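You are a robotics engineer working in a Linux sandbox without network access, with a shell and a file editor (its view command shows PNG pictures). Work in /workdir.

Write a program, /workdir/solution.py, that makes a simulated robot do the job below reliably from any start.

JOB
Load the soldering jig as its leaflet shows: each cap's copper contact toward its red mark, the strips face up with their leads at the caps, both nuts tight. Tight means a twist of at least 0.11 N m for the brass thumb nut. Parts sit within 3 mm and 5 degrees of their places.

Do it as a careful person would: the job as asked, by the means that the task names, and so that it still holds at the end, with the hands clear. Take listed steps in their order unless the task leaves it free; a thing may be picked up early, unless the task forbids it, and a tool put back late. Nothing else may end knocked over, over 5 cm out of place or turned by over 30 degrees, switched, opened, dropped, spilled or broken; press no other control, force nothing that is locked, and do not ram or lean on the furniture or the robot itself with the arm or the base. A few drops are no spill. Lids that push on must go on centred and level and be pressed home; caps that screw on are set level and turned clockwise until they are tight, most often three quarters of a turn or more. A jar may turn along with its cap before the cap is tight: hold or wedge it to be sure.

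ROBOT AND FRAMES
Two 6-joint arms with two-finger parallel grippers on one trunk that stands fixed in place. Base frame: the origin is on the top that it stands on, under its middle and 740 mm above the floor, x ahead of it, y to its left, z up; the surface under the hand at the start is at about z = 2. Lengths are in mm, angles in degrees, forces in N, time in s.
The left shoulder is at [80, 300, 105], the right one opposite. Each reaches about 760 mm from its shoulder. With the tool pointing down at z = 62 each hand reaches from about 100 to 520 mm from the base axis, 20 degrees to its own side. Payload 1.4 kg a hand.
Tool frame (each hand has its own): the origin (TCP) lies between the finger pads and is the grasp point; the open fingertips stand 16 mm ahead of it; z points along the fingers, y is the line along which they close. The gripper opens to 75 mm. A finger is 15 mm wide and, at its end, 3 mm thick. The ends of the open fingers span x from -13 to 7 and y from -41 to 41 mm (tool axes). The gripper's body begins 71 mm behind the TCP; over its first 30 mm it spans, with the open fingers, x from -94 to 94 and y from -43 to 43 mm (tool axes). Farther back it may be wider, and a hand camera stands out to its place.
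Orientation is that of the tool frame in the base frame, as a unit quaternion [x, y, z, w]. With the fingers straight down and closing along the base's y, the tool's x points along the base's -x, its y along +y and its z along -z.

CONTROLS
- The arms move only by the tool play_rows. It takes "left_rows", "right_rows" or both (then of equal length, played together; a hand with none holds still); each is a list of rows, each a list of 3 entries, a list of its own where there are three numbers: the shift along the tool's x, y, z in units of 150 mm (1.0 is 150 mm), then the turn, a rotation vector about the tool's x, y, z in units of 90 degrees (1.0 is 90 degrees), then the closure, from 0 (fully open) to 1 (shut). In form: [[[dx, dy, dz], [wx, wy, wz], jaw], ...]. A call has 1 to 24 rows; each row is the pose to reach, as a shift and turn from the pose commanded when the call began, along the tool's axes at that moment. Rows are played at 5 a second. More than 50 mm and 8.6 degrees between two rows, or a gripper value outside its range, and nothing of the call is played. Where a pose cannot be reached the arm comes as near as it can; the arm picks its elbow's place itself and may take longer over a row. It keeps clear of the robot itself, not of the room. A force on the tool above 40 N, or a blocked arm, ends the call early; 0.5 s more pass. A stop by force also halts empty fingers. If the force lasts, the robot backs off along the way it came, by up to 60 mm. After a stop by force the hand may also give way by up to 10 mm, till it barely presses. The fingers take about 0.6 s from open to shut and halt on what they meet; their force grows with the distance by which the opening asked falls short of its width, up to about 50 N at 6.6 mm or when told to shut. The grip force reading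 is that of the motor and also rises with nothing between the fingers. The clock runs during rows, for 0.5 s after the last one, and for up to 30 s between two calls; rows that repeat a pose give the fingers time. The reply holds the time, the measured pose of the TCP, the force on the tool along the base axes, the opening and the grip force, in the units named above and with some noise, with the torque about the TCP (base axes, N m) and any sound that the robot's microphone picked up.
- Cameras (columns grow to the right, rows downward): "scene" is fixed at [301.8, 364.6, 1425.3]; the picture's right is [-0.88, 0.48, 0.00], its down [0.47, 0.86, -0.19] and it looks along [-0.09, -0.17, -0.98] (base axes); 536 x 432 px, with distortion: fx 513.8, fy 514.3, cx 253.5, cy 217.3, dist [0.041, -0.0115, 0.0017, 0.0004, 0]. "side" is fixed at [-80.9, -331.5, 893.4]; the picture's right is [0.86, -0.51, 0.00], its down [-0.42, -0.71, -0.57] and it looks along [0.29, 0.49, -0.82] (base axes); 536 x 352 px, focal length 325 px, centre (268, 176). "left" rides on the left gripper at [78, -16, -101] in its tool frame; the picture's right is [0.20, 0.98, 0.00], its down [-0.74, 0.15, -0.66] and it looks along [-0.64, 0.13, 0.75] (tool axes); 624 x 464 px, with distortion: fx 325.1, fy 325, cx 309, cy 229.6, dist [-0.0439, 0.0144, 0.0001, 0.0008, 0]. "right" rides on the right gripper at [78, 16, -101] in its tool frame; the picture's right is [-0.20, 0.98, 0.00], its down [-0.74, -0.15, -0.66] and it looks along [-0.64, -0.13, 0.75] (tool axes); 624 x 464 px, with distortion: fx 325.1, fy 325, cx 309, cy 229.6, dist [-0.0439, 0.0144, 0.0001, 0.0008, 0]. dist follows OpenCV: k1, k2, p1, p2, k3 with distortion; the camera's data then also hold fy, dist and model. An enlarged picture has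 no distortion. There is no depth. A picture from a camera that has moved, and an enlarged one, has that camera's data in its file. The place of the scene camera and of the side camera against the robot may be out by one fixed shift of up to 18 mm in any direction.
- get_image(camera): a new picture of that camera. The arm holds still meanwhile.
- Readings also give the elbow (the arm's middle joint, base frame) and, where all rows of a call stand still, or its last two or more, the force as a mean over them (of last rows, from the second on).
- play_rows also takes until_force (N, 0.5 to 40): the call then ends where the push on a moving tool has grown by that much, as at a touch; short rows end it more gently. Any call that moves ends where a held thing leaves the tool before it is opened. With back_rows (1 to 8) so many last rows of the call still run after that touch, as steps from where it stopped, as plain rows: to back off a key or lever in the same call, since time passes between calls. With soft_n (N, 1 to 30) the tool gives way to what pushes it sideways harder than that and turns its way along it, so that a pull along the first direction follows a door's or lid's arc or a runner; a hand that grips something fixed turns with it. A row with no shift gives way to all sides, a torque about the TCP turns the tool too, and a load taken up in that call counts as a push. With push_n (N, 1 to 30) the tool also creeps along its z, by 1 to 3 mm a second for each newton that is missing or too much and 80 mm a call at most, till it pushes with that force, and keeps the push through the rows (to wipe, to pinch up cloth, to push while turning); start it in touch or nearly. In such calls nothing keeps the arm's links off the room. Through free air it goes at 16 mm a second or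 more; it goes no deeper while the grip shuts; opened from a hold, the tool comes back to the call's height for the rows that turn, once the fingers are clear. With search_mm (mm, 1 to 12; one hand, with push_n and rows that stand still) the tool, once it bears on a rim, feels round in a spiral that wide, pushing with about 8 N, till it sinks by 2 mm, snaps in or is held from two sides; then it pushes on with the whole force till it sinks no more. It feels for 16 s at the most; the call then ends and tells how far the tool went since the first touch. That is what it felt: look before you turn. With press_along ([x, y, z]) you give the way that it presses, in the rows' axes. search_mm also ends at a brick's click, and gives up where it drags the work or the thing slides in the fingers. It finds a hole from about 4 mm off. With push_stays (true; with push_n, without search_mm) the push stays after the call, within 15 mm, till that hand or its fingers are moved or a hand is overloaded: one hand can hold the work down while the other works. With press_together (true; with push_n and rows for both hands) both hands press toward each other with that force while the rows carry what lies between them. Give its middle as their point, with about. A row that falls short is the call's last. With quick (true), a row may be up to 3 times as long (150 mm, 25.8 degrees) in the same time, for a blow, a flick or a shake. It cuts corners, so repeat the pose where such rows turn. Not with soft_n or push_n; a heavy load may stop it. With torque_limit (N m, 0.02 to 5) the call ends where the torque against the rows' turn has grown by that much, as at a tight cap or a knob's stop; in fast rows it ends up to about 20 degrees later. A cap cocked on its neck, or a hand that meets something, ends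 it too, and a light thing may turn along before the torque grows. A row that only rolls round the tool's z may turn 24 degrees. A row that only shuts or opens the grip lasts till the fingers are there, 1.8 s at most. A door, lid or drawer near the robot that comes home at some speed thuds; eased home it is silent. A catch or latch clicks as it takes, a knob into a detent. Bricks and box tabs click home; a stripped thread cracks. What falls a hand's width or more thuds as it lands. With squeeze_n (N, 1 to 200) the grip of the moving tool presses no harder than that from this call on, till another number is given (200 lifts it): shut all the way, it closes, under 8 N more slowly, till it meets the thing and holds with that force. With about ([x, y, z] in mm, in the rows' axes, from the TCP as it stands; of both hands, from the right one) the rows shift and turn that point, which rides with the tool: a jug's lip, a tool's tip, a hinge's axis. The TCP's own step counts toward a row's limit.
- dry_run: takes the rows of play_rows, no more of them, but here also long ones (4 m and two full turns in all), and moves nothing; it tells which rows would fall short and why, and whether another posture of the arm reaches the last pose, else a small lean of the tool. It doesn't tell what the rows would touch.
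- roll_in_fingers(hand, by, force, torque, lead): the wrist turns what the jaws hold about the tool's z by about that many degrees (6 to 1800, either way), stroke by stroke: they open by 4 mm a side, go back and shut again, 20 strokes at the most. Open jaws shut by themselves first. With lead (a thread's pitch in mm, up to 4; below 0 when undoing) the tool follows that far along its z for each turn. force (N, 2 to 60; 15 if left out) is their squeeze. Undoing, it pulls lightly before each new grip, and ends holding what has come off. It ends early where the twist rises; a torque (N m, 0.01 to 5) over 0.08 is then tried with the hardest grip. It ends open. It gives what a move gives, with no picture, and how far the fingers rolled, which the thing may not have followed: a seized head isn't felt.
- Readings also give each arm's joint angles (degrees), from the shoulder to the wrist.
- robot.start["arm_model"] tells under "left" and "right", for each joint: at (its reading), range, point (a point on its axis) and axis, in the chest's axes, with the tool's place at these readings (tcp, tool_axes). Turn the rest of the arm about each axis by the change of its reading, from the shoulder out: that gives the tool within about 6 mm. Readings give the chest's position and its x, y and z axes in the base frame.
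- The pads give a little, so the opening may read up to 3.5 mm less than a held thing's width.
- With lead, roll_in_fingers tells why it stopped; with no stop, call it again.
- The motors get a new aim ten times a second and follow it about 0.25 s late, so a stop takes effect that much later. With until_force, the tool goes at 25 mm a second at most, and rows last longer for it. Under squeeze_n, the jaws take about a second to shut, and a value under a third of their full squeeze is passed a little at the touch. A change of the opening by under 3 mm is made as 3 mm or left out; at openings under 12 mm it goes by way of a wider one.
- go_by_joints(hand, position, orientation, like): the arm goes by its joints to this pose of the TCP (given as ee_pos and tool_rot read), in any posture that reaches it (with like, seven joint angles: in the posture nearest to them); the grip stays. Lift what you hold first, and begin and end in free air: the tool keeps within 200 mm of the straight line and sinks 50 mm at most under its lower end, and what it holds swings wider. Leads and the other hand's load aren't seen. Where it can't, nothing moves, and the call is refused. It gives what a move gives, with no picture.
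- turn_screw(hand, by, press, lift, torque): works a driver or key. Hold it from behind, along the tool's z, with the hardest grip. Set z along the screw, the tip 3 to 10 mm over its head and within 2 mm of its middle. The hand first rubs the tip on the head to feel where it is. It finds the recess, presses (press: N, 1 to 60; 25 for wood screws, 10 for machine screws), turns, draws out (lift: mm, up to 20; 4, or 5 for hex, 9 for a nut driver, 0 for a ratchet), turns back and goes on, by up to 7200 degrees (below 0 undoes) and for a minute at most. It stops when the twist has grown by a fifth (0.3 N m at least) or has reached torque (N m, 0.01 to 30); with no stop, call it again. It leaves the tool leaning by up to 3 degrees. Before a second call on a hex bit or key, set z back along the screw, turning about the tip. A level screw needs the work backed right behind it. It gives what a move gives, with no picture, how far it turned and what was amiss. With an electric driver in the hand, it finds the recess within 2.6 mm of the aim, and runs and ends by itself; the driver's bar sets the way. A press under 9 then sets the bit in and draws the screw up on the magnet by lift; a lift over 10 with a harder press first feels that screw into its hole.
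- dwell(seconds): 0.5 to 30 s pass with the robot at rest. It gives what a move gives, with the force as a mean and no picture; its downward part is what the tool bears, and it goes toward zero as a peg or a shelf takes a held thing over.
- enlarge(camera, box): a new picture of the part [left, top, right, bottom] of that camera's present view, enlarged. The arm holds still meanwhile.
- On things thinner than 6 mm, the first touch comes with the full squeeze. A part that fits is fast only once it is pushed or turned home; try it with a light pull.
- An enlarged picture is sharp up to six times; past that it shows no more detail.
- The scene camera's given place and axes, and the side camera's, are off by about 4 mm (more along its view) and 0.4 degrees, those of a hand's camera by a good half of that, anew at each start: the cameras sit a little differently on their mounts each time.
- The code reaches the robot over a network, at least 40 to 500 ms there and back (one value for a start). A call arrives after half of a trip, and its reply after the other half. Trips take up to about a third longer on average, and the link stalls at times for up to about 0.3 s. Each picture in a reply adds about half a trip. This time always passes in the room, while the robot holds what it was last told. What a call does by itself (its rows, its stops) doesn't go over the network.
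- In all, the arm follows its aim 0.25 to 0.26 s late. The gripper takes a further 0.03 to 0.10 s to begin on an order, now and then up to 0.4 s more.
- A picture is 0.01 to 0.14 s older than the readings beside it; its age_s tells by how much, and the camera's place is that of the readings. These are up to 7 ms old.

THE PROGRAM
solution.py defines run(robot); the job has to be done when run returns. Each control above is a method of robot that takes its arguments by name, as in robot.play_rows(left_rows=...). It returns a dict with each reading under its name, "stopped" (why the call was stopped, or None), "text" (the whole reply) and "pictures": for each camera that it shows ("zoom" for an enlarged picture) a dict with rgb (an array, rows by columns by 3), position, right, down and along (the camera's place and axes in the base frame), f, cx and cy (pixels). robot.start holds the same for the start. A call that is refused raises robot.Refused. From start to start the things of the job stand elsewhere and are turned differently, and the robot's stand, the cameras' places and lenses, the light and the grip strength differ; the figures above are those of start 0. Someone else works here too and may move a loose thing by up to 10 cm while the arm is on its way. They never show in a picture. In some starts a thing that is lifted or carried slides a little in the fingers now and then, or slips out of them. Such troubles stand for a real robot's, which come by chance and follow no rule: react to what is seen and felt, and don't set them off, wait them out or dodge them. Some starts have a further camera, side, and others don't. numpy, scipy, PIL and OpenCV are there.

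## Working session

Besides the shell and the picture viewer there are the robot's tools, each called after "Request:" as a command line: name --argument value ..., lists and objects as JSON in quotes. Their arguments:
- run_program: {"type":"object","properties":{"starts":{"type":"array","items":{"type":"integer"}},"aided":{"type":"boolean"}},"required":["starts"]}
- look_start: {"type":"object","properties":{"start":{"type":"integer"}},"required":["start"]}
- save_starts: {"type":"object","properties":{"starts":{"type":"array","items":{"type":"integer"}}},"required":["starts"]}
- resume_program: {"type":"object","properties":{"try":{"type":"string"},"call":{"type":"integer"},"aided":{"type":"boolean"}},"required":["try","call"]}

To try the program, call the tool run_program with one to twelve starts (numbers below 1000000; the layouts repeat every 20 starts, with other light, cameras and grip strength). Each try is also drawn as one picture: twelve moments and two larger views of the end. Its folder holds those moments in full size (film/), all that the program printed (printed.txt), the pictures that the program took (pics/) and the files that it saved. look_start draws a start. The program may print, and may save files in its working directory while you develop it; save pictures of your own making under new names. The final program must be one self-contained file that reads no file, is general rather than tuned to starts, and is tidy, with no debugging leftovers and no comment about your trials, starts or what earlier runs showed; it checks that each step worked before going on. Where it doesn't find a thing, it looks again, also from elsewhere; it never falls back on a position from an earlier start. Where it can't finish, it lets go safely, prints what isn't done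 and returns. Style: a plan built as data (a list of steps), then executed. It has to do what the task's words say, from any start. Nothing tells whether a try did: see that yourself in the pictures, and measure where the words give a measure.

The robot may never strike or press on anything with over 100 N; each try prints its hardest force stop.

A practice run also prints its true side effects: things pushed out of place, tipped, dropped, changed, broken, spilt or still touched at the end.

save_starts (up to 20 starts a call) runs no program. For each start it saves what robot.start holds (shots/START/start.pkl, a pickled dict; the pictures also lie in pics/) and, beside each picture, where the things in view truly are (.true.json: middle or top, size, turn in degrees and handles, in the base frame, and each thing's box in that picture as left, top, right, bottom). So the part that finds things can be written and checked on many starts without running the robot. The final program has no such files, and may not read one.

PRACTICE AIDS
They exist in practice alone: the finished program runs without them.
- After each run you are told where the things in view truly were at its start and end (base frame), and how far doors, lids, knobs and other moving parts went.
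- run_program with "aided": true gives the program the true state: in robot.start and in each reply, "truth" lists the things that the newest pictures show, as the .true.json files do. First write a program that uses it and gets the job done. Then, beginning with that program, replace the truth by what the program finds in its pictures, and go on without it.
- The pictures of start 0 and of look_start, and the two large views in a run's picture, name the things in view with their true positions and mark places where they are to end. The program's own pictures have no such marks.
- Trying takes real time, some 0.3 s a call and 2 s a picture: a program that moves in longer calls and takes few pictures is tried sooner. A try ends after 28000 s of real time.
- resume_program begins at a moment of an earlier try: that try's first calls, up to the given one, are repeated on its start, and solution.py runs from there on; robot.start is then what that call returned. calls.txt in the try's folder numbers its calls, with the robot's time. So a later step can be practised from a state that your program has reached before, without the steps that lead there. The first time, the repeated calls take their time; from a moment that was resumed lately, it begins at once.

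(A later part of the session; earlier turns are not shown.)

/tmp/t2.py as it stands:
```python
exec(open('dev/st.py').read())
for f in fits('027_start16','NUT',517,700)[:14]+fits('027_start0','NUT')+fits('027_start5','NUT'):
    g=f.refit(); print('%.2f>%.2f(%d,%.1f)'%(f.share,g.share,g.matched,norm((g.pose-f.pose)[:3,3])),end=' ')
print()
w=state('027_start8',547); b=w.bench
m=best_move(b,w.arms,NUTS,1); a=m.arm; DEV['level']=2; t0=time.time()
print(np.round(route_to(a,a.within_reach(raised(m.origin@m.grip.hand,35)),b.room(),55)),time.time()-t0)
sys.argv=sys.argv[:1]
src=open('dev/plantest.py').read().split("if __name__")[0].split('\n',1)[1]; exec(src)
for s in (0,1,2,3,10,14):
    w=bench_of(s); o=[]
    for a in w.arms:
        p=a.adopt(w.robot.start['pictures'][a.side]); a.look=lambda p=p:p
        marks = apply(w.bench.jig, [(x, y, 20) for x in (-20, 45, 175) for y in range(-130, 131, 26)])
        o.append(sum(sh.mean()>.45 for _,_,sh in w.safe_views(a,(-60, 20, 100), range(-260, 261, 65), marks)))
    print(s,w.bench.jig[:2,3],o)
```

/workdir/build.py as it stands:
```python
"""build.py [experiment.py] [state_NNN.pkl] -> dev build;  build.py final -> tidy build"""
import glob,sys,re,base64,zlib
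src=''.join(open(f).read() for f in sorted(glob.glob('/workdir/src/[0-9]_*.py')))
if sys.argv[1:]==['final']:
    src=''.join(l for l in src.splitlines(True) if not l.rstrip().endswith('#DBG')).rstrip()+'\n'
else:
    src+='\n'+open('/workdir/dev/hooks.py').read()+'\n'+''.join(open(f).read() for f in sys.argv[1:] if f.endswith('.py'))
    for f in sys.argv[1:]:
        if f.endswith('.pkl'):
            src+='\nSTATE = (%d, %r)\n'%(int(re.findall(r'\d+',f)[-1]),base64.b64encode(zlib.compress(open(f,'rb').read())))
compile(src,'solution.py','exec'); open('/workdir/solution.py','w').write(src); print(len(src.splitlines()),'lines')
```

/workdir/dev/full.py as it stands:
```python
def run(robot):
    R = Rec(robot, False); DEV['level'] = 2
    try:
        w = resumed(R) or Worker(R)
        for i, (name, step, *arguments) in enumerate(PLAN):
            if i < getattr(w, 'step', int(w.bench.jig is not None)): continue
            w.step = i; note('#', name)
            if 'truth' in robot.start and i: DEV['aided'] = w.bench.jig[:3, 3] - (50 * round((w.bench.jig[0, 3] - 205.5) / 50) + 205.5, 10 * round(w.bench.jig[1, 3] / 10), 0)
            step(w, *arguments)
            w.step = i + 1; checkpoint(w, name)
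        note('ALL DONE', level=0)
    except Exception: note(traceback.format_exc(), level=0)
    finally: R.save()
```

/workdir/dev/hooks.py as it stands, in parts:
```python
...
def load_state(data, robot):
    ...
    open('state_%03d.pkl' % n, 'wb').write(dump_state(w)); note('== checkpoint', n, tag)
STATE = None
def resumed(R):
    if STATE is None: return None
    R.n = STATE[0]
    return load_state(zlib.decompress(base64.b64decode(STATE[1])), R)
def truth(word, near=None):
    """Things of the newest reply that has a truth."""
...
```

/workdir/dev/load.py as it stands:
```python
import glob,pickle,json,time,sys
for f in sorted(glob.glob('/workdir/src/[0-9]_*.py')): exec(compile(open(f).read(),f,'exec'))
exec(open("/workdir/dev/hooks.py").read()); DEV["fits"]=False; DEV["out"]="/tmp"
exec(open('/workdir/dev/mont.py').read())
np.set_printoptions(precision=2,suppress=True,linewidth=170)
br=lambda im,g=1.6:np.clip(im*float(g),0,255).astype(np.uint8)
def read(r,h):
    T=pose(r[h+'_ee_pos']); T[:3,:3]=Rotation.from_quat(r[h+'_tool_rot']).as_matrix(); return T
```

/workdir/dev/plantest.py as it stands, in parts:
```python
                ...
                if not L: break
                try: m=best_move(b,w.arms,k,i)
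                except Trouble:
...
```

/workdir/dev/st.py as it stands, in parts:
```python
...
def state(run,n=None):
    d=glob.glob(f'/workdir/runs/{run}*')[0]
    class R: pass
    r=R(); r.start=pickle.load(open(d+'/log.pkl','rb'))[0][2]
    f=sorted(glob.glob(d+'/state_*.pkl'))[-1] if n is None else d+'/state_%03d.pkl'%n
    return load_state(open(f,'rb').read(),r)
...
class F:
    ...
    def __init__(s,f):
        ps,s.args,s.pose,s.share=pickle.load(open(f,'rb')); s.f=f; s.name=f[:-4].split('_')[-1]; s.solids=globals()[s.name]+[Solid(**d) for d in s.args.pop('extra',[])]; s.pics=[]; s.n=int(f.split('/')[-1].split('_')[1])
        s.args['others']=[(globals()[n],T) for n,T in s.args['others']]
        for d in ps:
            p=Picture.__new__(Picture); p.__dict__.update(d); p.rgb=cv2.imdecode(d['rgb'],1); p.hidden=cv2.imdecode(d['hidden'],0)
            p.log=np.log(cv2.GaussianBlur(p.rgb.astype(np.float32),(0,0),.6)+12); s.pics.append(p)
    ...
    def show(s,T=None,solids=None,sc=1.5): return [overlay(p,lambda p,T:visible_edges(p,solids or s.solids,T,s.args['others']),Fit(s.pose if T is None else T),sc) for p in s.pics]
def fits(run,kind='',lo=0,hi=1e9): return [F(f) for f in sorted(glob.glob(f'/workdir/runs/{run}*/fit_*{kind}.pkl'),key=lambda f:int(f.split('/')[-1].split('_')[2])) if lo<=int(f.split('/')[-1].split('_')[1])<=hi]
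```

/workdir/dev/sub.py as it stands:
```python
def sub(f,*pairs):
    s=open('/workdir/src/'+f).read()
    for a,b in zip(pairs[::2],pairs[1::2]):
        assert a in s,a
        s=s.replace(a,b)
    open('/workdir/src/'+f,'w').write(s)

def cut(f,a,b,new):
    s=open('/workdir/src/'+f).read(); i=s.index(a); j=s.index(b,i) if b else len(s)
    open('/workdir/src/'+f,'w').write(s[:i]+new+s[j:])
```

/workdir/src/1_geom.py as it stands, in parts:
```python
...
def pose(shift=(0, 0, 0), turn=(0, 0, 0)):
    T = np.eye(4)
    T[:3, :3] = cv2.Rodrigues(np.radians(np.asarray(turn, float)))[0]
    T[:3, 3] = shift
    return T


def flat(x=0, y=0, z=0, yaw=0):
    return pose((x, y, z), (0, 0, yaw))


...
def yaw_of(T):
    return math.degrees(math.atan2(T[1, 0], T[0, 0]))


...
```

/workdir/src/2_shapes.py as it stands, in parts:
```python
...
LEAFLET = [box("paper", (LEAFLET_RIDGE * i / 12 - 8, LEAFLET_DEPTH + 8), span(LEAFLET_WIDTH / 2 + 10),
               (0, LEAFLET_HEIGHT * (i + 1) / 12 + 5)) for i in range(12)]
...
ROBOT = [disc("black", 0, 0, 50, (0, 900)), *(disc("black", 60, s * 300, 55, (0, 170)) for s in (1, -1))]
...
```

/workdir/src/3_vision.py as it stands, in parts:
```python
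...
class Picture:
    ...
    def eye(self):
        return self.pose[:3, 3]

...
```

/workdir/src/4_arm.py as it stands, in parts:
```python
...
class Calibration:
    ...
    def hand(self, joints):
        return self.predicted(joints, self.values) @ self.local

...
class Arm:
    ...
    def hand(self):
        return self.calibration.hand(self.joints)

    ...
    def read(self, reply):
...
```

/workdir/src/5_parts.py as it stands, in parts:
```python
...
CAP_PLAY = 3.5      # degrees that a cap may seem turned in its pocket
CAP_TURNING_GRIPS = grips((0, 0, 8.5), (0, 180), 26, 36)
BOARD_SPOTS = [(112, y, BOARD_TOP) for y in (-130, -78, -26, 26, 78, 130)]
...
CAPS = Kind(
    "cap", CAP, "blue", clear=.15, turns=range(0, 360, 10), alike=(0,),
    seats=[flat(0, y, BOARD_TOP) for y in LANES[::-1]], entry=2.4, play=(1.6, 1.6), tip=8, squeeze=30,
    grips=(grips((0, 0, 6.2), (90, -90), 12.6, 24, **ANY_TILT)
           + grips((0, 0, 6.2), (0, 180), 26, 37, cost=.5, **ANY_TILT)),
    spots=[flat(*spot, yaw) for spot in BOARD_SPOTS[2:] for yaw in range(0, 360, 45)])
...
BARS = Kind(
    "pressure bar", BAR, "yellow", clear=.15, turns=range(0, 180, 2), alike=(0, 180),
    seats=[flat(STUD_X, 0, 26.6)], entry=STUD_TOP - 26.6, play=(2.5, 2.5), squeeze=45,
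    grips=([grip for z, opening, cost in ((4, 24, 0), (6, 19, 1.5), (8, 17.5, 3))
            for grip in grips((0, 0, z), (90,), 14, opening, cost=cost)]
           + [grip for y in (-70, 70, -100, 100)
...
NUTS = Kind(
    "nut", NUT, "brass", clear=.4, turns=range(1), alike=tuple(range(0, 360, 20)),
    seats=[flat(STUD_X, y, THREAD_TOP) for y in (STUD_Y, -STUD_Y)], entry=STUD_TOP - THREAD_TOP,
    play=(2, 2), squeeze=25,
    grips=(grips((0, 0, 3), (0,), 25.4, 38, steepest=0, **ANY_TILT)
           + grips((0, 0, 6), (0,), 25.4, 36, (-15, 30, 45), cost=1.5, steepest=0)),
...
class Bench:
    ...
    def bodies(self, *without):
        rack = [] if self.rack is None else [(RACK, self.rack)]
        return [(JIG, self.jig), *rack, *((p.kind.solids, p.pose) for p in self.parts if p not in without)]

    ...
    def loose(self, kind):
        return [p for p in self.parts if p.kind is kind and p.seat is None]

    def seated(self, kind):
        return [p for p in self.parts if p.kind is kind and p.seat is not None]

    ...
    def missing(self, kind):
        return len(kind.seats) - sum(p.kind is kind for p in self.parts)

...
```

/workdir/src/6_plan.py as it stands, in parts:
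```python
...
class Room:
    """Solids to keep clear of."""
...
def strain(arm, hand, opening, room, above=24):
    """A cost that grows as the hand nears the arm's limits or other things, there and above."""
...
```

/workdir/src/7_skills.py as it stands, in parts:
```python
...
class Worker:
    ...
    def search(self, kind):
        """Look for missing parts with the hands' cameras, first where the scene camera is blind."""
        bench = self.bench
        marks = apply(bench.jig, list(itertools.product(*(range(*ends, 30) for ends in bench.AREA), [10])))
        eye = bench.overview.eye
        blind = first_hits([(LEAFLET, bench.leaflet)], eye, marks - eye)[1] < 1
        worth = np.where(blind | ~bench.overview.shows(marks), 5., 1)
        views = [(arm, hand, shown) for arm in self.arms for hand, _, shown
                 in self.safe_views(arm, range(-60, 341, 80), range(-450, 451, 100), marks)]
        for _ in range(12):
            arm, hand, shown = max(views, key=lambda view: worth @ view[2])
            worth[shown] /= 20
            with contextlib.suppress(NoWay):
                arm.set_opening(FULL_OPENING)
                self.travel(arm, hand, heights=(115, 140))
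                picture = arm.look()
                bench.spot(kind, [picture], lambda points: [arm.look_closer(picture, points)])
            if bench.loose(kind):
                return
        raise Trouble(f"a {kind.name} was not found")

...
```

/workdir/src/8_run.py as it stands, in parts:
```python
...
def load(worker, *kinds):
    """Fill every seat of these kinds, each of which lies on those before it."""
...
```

```bash
cd /workdir && sed -i "s/s.name=f\[:-4\].split('_')\[-1\]/s.name=f[:-4].split('\/')[-1].split('_',3)[-1]/; s/s.solids=globals()\[s.name\]+\[Solid(\*\*d) for d in s.args.pop('extra',\[\])\];/ex=s.args.pop('extra',[]); s.solids=globals()[s.name]+[Solid(**d) for d in ex] if ex else globals()[s.name];/; s#runs/{run}\*/fit_#runs/{run}/fit_#; s#glob.glob(f'/workdir/runs/{run}\*')\[0\]#f'/workdir/runs/{run}'#g" dev/st.py && sed -i 's/best_move(b,w.arms,k,i)/best_move(b,w.arms,k,())/' dev/plantest.py && (OPENBLAS_NUM_THREADS=1 python3 dev/plantest.py 0 1 2 3 5 7 10 14 16 17 > /tmp/w/pt.txt 2>&1 &) ; OPENBLAS_NUM_THREADS=1 python3 /tmp/w/t2.py; sleep 100; cat /tmp/w/pt.txt
```

```text
028_start14 902 strip [0.5  2.14] 0.9 0.94 0.94 162
028_start16 982 cap [0.45 0.17] -17.1 0.33 0.75 48
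028_start17 1038 cap [0.33 0.86] 0.1 0.51 0.51 36
028_start19 860 strip [0.27 5.27] 2.1 0.97 0.97 148
028_start3 968 pressure bar [0.72 1.93] -0.1 0.86 0.86 124
cap 60 [0.31 0.26 0.33 0.79] [0.66 0.57 0.98 0.88]
keeper plate 10 [0.41 0.39 0.03 0.99] [0.61 0.64 0.07 1.  ]
strip 50 [0.34 0.35 0.02 0.99] [0.45 0.53 0.1  1.  ]
pressure bar 9 [0.69 0.01 0.05 0.86] [1.01 0.97 0.09 0.9 ]
nut 14 [0.32 0.23 0.   0.82] [0.52 0.49 0.   0.93]
0 [205.5 140. ] cL0/p0 cL0/p0 cL0/p0 cL0/p0 cL2/p0 pL0/p0 sL2/p0 sL3/p15 sR4/p15 sR2/p0 sR0/p0 bL2/p0 nL1/p0 nR1/p0 3s
1 [255.5 -10. ] cL2/p-15 cL0/p0 cL0/p0 cL0/p0 cL0/p0 pL0/p0 sR2/p15 sR2/p0 sR0/p0 sR0/p0 sR0/p0 bR2/p0 nR10/p-15> nL0/p0 nR2/p0 7s
2 [255.5 190. ] cL0/p0 cL0/p0 cL0/p0 cL0/p0 cL10/p-15l> cL0/p0 pL0/p0 sL1/p0 sL2/p15 sL3/p15 sL6/p30 sR2/p15 bR8/p0> bL2/p0 nR7/p0> nL0/p0 nR10/p15> nL0/p0 7s
3 [255.5 140. ] cL0/p0 cL0/p0 cL0/p0 cL0/p0 cL2/p15 pL0/p0 sL2/p15 sL6/p30 sR6/p30 sR2/p15 sR1/p0 bL4/p15 nR7/p0> nL0/p0 nR12/p-30> nL0/p0 7s
5 [256.5 -10. ] cL2/p-15 cL0/p0 cL0/p0 cL0/p0 cL4/p-15 pL0/p0 sR2/p15 sR2/p0 sR0/p0 sR0/p0 sR0/p0 bR2/p0 nR10/p-15> nL0/p0 nR13/p0l> nR0/p0 9s
7 [255.5 -10. ] cL2/p-15 cL0/p0 cL0/p0 cL0/p0 cL0/p0 pL0/p0 sR2/p15 sR2/p0 sR0/p0 sR0/p0 sR0/p0 bR2/p0 nR12/p0l> nL0/p0 nR14/p-15l> nR0/p0 7s
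10 [255.5  90. ] cL0/p0 cL0/p0 cL0/p0 cL2/p-15 cL0/p0 pL0/p0 sR6/p0> sL0/p0 sR6/p30 sR2/p15 sR1/p0 sR0/p0 bL7/p15 nR7/p0> nL0/p0 nR1/p0 6s
14 [255.5  40. ] cL0/p0 cL0/p0 cL0/p0 cL2/p-15 cL12/p30> cL0/p0 pL0/p0 sR6/p0> sL0/p0 sR2/p15 sR1/p0 sR0/p0 sR0/p0 bR4/p0 nR9/p0> nL2/p0 nR12/p-30> nR0/p0 9s
16 [255.5  90. ] cL0/p0 cL0/p0 cL0/p0 cL0/p0 cL0/p0 pL0/p0 sR6/p0> sL0/p0 sR6/p30 sR2/p15 sR1/p0 sR0/p0 bR4/p15 nR7/p0> nL0/p0 nR10/p-15> nR0/p0 6s
17 [255.5  90. ] cL0/p0 cL0/p0 cL0/p0 cL0/p0 cL2/p0 pL0/p0 sR6/p0> sL0/p0 sR6/p30 sR2/p15 sR1/p0 sR0/p0 bR17/p0o> bL2/p0 nR7/p0> nL0/p0 nR0/p0 8s
```

```bash
cd /workdir && python3 - <<'E'
exec(open('dev/sub.py').read())
sub('7_skills.py','''            if bench.loose(kind):
                return
''','''            if bench.loose(kind) or not bench.missing(kind):
                return
''')
sub('../build.py',"src+='\\nSTATE = (%d, %r)\\n'","src+='\\nSTATE.append((%d, %r))\\n'")
sub('../dev/hooks.py','''STATE = None
def resumed(R):
    if STATE is None: return None
    R.n = STATE[0]
    return load_state(zlib.decompress(base64.b64decode(STATE[1])), R)
''','''STATE = []
def resumed(R):
    if not STATE or R.start['time'] < 1: return None
    ws = [(n, load_state(zlib.decompress(base64.b64decode(b)), R)) for n, b in STATE]
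    R.n, w = min(ws, key=lambda nw: abs(max(a.reply['time'] for a in nw[1].arms) - R.start.get('time', 0)))
    return w
''')
sub('../dev/hooks.py',"if not STATE or R.start['time'] < 1: return None","if not STATE: return None")
E
ls runs/028_start16/state_53* runs/028_start19/state_65*; sed -n '533,538p' runs/028_start16/calls.txt | cut -c1-150; python3 - <<'E'
import pickle
L=pickle.load(open('/workdir/runs/028_start16/log.pkl','rb')); print(L[535][0], [k for k in L[535][2]])
E
python3 build.py dev/full.py runs/028_start16/state_535.pkl runs/028_start19/state_650.pkl
```

```text
runs/028_start16/state_535.pkl
runs/028_start19/state_650.pkl
533 878.8 s enlarge
534 879.0 s enlarge
535 879.1 s enlarge
536 879.4 s enlarge
537 879.4 s enlarge
538 879.5 s enlarge
enlarge ['stopped', 'text', '3.83 times; it has an f, cx and cy of its own', 'truth']
2020 lines
```

```bash
cd /workdir && python3 - <<'E'
exec(open('dev/sub.py').read())
sub('../dev/hooks.py',"""    R.n, w = min(ws, key=lambda nw: abs(max(a.reply['time'] for a in nw[1].arms) - R.start.get('time', 0)))
""","""    now = R.dwell(seconds=.5)['time']
    n, w = min(ws, key=lambda nw: abs(max(a.reply['time'] for a in nw[1].arms) - now + 2)); R.n = n + 1
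""")
E
python3 build.py dev/full.py runs/028_start16/state_535.pkl runs/028_start19/state_650.pkl; sed -n '650p' runs/028_start19/calls.txt
```

```text
2021 lines
650 1354.3 s enlarge
```

Request:
resume_program --try "028_start19" --call 650 --aided true

```text
start 19: the program ran to its end; ended at 2641 s after 524 calls; force stops 0; side effects: none; picture: runs/029_start19/film.png
truly, at the start (base frame, mm): blue switch cap middle [240.0, 340.0, 8.0], turned -150.0 degrees; short led strip middle [310.0, -214.0, 27.0], turned 180.0 degrees; short led strip middle [310.0, -245.0, 27.0], turned 180.0 degrees; blue switch cap middle [320.0, 365.0, 8.0], turned -170.0 degrees; short led strip middle [310.0, -276.0, 27.0], turned 180.0 degrees; blue switch cap middle [400.0, 358.0, 8.0], turned -78.0 degrees; short led strip middle [310.0, -307.0, 27.0], turned 180.0 degrees; blue switch cap middle [495.0, 346.0, 8.0], turned -9.0 degrees; short led strip middle [310.0, -338.0, 27.0], turned 180.0 degrees; keeper plate middle [311.0, 248.0, 13.0], turned 180.0 degrees; pressure bar middle [365.0, -158.0, 9.0], turned 0.0 degrees; brass thumb nut middle [438.0, -250.0, 9.0], turned 121.0 degrees; brass thumb nut middle [505.0, -252.0, 9.0], turned -139.0 degrees; scrap tray middle [315.0, -520.0, 16.0], turned -87.0 degrees; jig leaflet middle [634.0, 40.0, 135.0], turned -90.0 degrees; carton of jig spares middle [580.0, 630.0, 50.0], turned -87.0 degrees
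truly, at the end (base frame, mm): blue switch cap middle [255.0, -64.0, 20.0], turned -180.0 degrees; short led strip middle [346.0, 144.0, 28.0], turned 180.0 degrees; blue switch cap middle [255.0, 144.0, 20.0], turned 179.0 degrees; short led strip middle [347.0, 40.0, 28.0], turned 180.0 degrees; blue switch cap middle [255.0, -12.0, 20.0], turned 179.0 degrees; short led strip middle [346.0, 92.0, 28.0], turned -180.0 degrees; blue switch cap middle [255.0, 40.0, 20.0], turned -180.0 degrees; short led strip middle [346.0, -12.0, 28.0], turned 180.0 degrees; blue switch cap middle [255.0, 92.0, 20.0], turned 180.0 degrees; short led strip middle [347.0, -64.0, 28.0], turned 180.0 degrees; keeper plate middle [248.0, 39.0, 28.0], turned -90.0 degrees; pressure bar middle [310.0, 40.0, 34.0], turned 90.0 degrees; brass thumb nut middle [309.0, -95.0, 47.0], turned 35.0 degrees; brass thumb nut middle [309.0, 175.0, 47.0], turned -11.0 degrees; scrap tray middle [315.0, -520.0, 16.0], turned -87.0 degrees
[1174 1748] ALL DONE
```

Request:
resume_program --try "028_start16" --call 535 --aided true

```text
start 16: the program ran to its end; ended at 882 s after 9 calls; force stops 0; side effects: none; picture: runs/030_start16/film.png
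truly, at the start (base frame, mm): blue switch cap middle [249.0, 392.0, 8.0], turned -147.0 degrees; short led strip middle [309.0, -164.0, 27.0], turned 180.0 degrees; blue switch cap middle [230.0, 513.0, 8.0], turned 7.0 degrees; short led strip middle [309.0, -195.0, 27.0], turned 180.0 degrees; blue switch cap middle [323.0, 400.0, 8.0], turned 168.0 degrees; short led strip middle [309.0, -226.0, 27.0], turned 180.0 degrees; blue switch cap middle [422.0, 477.0, 8.0], turned -145.0 degrees; short led strip middle [309.0, -257.0, 27.0], turned 180.0 degrees; blue switch cap middle [466.0, 388.0, 8.0], turned 128.0 degrees; short led strip middle [309.0, -288.0, 27.0], turned 180.0 degrees; keeper plate middle [365.0, 305.0, 13.0], turned 0.0 degrees; pressure bar middle [363.0, -117.0, 9.0], turned -5.0 degrees; brass thumb nut middle [502.0, -200.0, 9.0], turned -45.0 degrees; brass thumb nut middle [569.0, -212.0, 9.0], turned 41.0 degrees; scrap tray middle [315.0, -470.0, 16.0], turned -87.0 degrees; jig leaflet middle [631.0, 84.0, 135.0], turned -92.0 degrees
truly, at the end (base frame, mm): blue switch cap middle [255.0, 90.0, 20.0], turned 163.0 degrees; short led strip middle [346.0, 142.0, 28.0], turned -180.0 degrees; blue switch cap middle [255.0, -14.0, 20.0], turned 179.0 degrees; short led strip middle [346.0, 38.0, 28.0], turned -180.0 degrees; blue switch cap middle [255.0, 142.0, 20.0], turned -180.0 degrees; short led strip middle [347.0, 194.0, 28.0], turned 180.0 degrees; blue switch cap middle [255.0, 38.0, 20.0], turned 180.0 degrees; short led strip middle [347.0, 90.0, 28.0], turned -180.0 degrees; blue switch cap middle [255.0, 194.0, 20.0], turned 179.0 degrees; short led strip middle [347.0, -14.0, 28.0], turned -180.0 degrees; keeper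 plate middle [248.0, 90.0, 28.0], turned -90.0 degrees; pressure bar middle [363.0, -117.0, 9.0], turned -5.0 degrees; brass thumb nut middle [502.0, -200.0, 9.0], turned -45.0 degrees; brass thumb nut middle [569.0, -212.0, 9.0], turned 41.0 degrees; scrap tray middle [315.0, -470.0, 16.0], turned -87.0 degrees; reflector middle [325.0, -630.0, 144.0], turned -90.0 degrees
[541  527] TROUBLE cap turned -17.0
Trying again: neither hand can turn the cap back
[542  528] TROUBLE cap turned -17.04
Trying again: neither hand can turn the cap back
[543  529] TROUBLE cap turned -16.98
Trying again: neither hand can turn the cap back
[544  530] Traceback (most recent call last):
  File "solution.py", line 2013, in run
    step(w, *arguments)
    ~~~~^^^^^^^^^^^^^^^
  File "solution.py", line 1816, in straighten_caps
    raise Trouble("a cap stays turned")
<run_path>.Trouble: a cap stays turned
```

```bash
cd /workdir && grep -E "move|TROUBLE|#" runs/029_start19/notes.txt | cut -c1-150; cat > /tmp/w/t3.py <<'E'
exec(open('dev/st.py').read())
for run,n in (('028_start16',535),('028_start2',None),('028_start1',None),('028_start0',None)):
  w=state(run,n); b=w.bench; b.parts=[p for p in b.parts if p.kind not in (BARS,NUTS)]
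  for cap in sorted(b.seated(CAPS),key=lambda p:p.seat):
    o=[]
    for room in (b.room(cap),Room(b.bodies(cap)+[(LEAFLET,b.leaflet),(ROBOT,np.eye(4))])):
      for yaw in (-17,17):
        seen=cap.pose@flat(yaw=yaw)
        c=[(g.cost+sum(strain(a,T@g.hand,g.opening,room) for T in (seen,cap.pose)),a.side,g.hand[2,0].round(2),round(yaw_of(g.hand))) for a in w.arms for g in CAP_TURNING_GRIPS]
        o.append('%.1f %s %.2f %d |'%min(c))
    print(run,cap.seat,*o)
E
OPENBLAS_NUM_THREADS=1 python3 /tmp/w/t3.py
```

```text
[651  796] # put the nuts on the studs
[668  812] move nut None left 6.8 [ 54.  135.   46.2] to [100. 195.   2.] 25.4 [0. 0.]
[706  859] move nut None left 8.27 [  54.  -135.    46.2] to [ 20. 195.   2.] 25.4 [0. 0.]
[746  913] move pressure bar None left 11.22 [54.   0.  26.6] to [-80. -60.   2.] 14 [0. 0.]
[788  961] move strip 2 left 0.0 [106.8    2.19  27.31] to [105.   0.  25.] 10.4 [0. 0.]
[834 1027] move pressure bar 0 left 1.9 [-80.49 -60.53   1.53] to [54.   0.  26.6] 14 [0. 0.]
[886 1099] move nut 0 left 0.43 [ 19.38 193.84   1.97] to [ 54.  135.   46.2] 25.4 [0. 0.]
[917 1144] move nut 1 left 1.81 [100.19 192.46   1.96] to [  54.  -135.    46.2] 25.4 [0. 0.]
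[969 1211] # run the left nut down close to the bar
[1028 1382] # run the right nut down onto the bar
[1099 1593] # run the left nut down and tighten it
[1131 1683] # tighten the right nut
[1145 1704] # try the left nut again
[1159 1731] # draw the hands back and check the loaded jig
028_start16 0 inf left -0.50 0 | inf left -0.50 0 | 0.0 left 0.00 180 | 0.0 left 0.00 180 |
028_start16 1 inf left -0.50 0 | inf left -0.50 0 | 0.0 left 0.00 180 | 0.0 left 0.00 180 |
028_start16 2 inf left -0.50 0 | inf left -0.50 0 | 0.0 left 0.00 180 | 0.0 left 0.00 180 |
028_start16 3 inf left -0.50 0 | inf left -0.50 0 | 0.0 left 0.00 180 | 0.0 left 0.00 180 |
028_start16 4 inf left -0.50 0 | inf left -0.50 0 | 0.0 left 0.00 180 | 0.0 left 0.00 180 |
028_start2 0 inf left -0.50 0 | inf left -0.50 0 | 0.0 left 0.00 180 | 0.0 left 0.00 180 |
028_start2 1 inf left -0.50 0 | inf left -0.50 0 | 0.0 left 0.00 180 | 0.0 left 0.00 180 |
028_start2 2 inf left -0.50 0 | inf left -0.50 0 | 0.0 left 0.00 180 | 0.0 left 0.00 180 |
028_start2 3 inf left -0.50 0 | inf left -0.50 0 | 0.0 left 0.00 180 | 0.0 left 0.00 180 |
028_start2 4 inf left -0.50 0 | inf left -0.50 0 | 0.0 left 0.00 180 | 0.0 left 0.00 180 |
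028_start1 0 inf left -0.50 0 | inf left -0.50 0 | 0.0 right 0.00 180 | 0.0 right 0.00 180 |
028_start1 1 inf left -0.50 0 | inf left -0.50 0 | 0.0 left 0.00 180 | 0.0 left 0.00 180 |
028_start1 2 inf left -0.50 0 | inf left -0.50 0 | 0.0 left 0.00 180 | 0.0 left 0.00 180 |
028_start1 3 inf left -0.50 0 | inf left -0.50 0 | 0.0 left 0.00 180 | 0.0 left 0.00 180 |
028_start1 4 inf left -0.50 0 | inf left -0.50 0 | 0.0 left 0.00 180 | 0.0 left 0.00 180 |
028_start0 0 inf left -0.50 0 | inf left -0.50 0 | 0.0 left 0.00 180 | 0.0 left 0.00 180 |
028_start0 1 inf left -0.50 0 | inf left -0.50 0 | 0.0 left 0.00 180 | 0.0 left 0.00 180 |
028_start0 2 inf left -0.50 0 | inf left -0.50 0 | 0.0 left 0.00 180 | 0.0 left 0.00 180 |
028_start0 3 inf left -0.50 0 | inf left -0.50 0 | 0.0 left 0.00 180 | 0.0 left 0.00 180 |
028_start0 4 inf left -0.50 0 | inf left -0.50 0 | 3.1 left 0.26 180 | 2.8 left 0.00 180 |
```

```bash
cd /workdir && sed -i 's/grips((0, 0, 8.5), (0, 180), 26, 36)/grips((0, 0, 9), (0, 180), 26, 36)/' src/5_parts.py && OPENBLAS_NUM_THREADS=1 python3 /tmp/w/t3.py | cut -c1-60 && python3 build.py dev/full.py runs/028_start16/state_535.pkl
```

```text
028_start16 0 4.8 right 0.00 180 | 4.8 right 0.00 180 | 0.0 
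028_start16 1 4.8 right 0.00 180 | 4.8 left 0.00 180 | 0.0 l
028_start16 2 4.8 left 0.00 180 | 4.8 left 0.00 180 | 0.0 le
028_start16 3 4.8 left 0.00 180 | 4.8 left 0.00 180 | 0.0 le
028_start16 4 4.8 left 0.00 180 | 4.8 left 0.00 180 | 0.0 le
028_start2 0 4.8 left 0.00 180 | 4.8 left 0.00 180 | 0.0 lef
028_start2 1 4.8 left 0.00 180 | 4.8 left 0.00 180 | 0.0 lef
028_start2 2 4.8 left 0.00 180 | 4.8 left 0.00 180 | 0.0 lef
028_start2 3 4.8 left 0.00 180 | 4.8 left 0.00 180 | 0.0 lef
028_start2 4 4.8 left 0.00 180 | 4.8 left 0.00 180 | 0.0 lef
028_start1 0 4.8 right 0.00 180 | 4.8 right 0.00 180 | 0.0 r
028_start1 1 4.8 right 0.00 180 | 4.8 right 0.00 180 | 0.0 l
028_start1 2 4.8 left 0.00 180 | 4.8 right 0.00 180 | 0.0 le
028_start1 3 4.8 left 0.00 180 | 4.8 right 0.00 180 | 0.0 le
028_start1 4 4.8 left 0.00 180 | 4.8 left 0.00 180 | 0.0 lef
028_start0 0 4.8 right 0.00 180 | 4.8 right 0.00 180 | 0.0 l
028_start0 1 4.8 right 0.00 180 | 4.8 left 0.00 180 | 0.0 le
028_start0 2 4.8 left 0.00 180 | 4.8 left 0.00 180 | 0.0 lef
028_start0 3 4.8 left 0.00 180 | 4.8 left 0.00 180 | 0.0 lef
028_start0 4 5.2 left 0.00 180 | 5.2 left 0.00 180 | 2.7 lef
2019 lines
```

Request:
resume_program --try "028_start16" --call 535 --aided true

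```text
start 16: the program ran to its end; ended at 1856 s after 490 calls; force stops 0; side effects: none; picture: runs/031_start16/film.png
truly, at the start (base frame, mm): blue switch cap middle [249.0, 392.0, 8.0], turned -147.0 degrees; short led strip middle [309.0, -164.0, 27.0], turned 180.0 degrees; blue switch cap middle [230.0, 513.0, 8.0], turned 7.0 degrees; short led strip middle [309.0, -195.0, 27.0], turned 180.0 degrees; blue switch cap middle [323.0, 400.0, 8.0], turned 168.0 degrees; short led strip middle [309.0, -226.0, 27.0], turned 180.0 degrees; blue switch cap middle [422.0, 477.0, 8.0], turned -145.0 degrees; short led strip middle [309.0, -257.0, 27.0], turned 180.0 degrees; blue switch cap middle [466.0, 388.0, 8.0], turned 128.0 degrees; short led strip middle [309.0, -288.0, 27.0], turned 180.0 degrees; keeper plate middle [365.0, 305.0, 13.0], turned 0.0 degrees; pressure bar middle [363.0, -117.0, 9.0], turned -5.0 degrees; brass thumb nut middle [502.0, -200.0, 9.0], turned -45.0 degrees; brass thumb nut middle [569.0, -212.0, 9.0], turned 41.0 degrees; scrap tray middle [315.0, -470.0, 16.0], turned -87.0 degrees; jig leaflet middle [631.0, 84.0, 135.0], turned -92.0 degrees
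truly, at the end (base frame, mm): blue switch cap middle [255.0, 90.0, 20.0], turned -180.0 degrees; short led strip middle [346.0, 142.0, 28.0], turned -180.0 degrees; blue switch cap middle [255.0, -14.0, 20.0], turned 179.0 degrees; short led strip middle [346.0, 38.0, 28.0], turned -180.0 degrees; blue switch cap middle [255.0, 142.0, 20.0], turned -180.0 degrees; short led strip middle [347.0, 194.0, 28.0], turned 180.0 degrees; blue switch cap middle [255.0, 38.0, 20.0], turned 180.0 degrees; short led strip middle [347.0, 90.0, 28.0], turned -180.0 degrees; blue switch cap middle [255.0, 194.0, 20.0], turned 179.0 degrees; short led strip middle [347.0, -14.0, 28.0], turned 180.0 degrees; keeper plate middle [248.0, 90.0, 28.0], turned -90.0 degrees; pressure bar middle [309.0, 89.0, 34.0], turned 90.0 degrees; brass thumb nut middle [309.0, 225.0, 47.0], turned 30.0 degrees; brass thumb nut middle [309.0, -45.0, 47.0], turned -101.0 degrees; scrap tray middle [315.0, -470.0, 16.0], turned -87.0 degrees; lens bezel middle [325.0, -630.0, 142.0], turned -90.0 degrees
[541    3] TROUBLE cap turned -16.94
Trying again: the nut is not where it was
[646  110] TROUBLE nut the nut is not where it was
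Trying again: the right arm stopped: stopped in row 8 (right hand): the held thing left the tool; the commanded pose is now the measured one
[680  141] TROUBLE nut the right arm stopped: stopped in row 8 (right hand): the held thing left the tool; the commanded pose is now the measured one
[1025  868] ALL DONE
```

```bash
cd /workdir && python3 build.py dev/full.py && df -h . | tail -1 && du -sh runs && cat > dev/sumup.py <<'E'
"""sumup.py RUN: true end state and incidents of each try, from its log."""
import sys,glob,pickle,re,numpy as np
for d in sorted(glob.glob('/workdir/runs/%s*'%sys.argv[1])):
    try: N=open(d+'/notes.txt').read().splitlines()
    except OSError: continue
    ent=[l for l in N if ' entered ' in l]; 
    print(d.split('/')[-1],'calls',N[-1][:12],'entered',len(ent),'engaged',sum(' engaged ' in l for l in N),'blocked',sum(' blocked ' in l for l in N),'notseen',sum('NOT seen' in l for l in N),'moves',sum('] move ' in l for l in N),'strokes',sum(' stroke ' in l for l in N))
    for l in N:
        if 'TROUBLE' in l or 'Error' in l or 'Trouble' in l: print('     ',l[:150])
E
python3 dev/sumup.py 028 | grep -v '^  '
```

```text
2017 lines
/dev/vda        252G  6.2G   75G   8% /
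4.3G	runs
028_start0 calls [908 1637] A entered 11 engaged 4 blocked 0 notseen 2 moves 17 strokes 34
028_start1 calls  entered 15 engaged 4 blocked 0 notseen 2 moves 14 strokes 37
028_start10 calls [829 1604] A entered 10 engaged 4 blocked 0 notseen 0 moves 16 strokes 35
028_start14 calls [907 1865] A entered 10 engaged 4 blocked 0 notseen 0 moves 19 strokes 36
028_start16 calls  entered 10 engaged 6 blocked 0 notseen 0 moves 19 strokes 35
028_start17 calls  entered 13 engaged 4 blocked 6 notseen 0 moves 20 strokes 34
028_start19 calls  entered 10 engaged 4 blocked 0 notseen 0 moves 17 strokes 36
028_start2 calls [833 1704] A entered 10 engaged 4 blocked 0 notseen 2 moves 17 strokes 35
028_start3 calls [970 2205] A entered 11 engaged 4 blocked 1 notseen 0 moves 17 strokes 50
028_start5 calls [808 1624] A entered 10 engaged 4 blocked 0 notseen 2 moves 15 strokes 36
028_start7 calls [911 1786] A entered 12 engaged 5 blocked 4 notseen 1 moves 16 strokes 35
028_start8 calls  entered 11 engaged 5 blocked 0 notseen 0 moves 17 strokes 35
```

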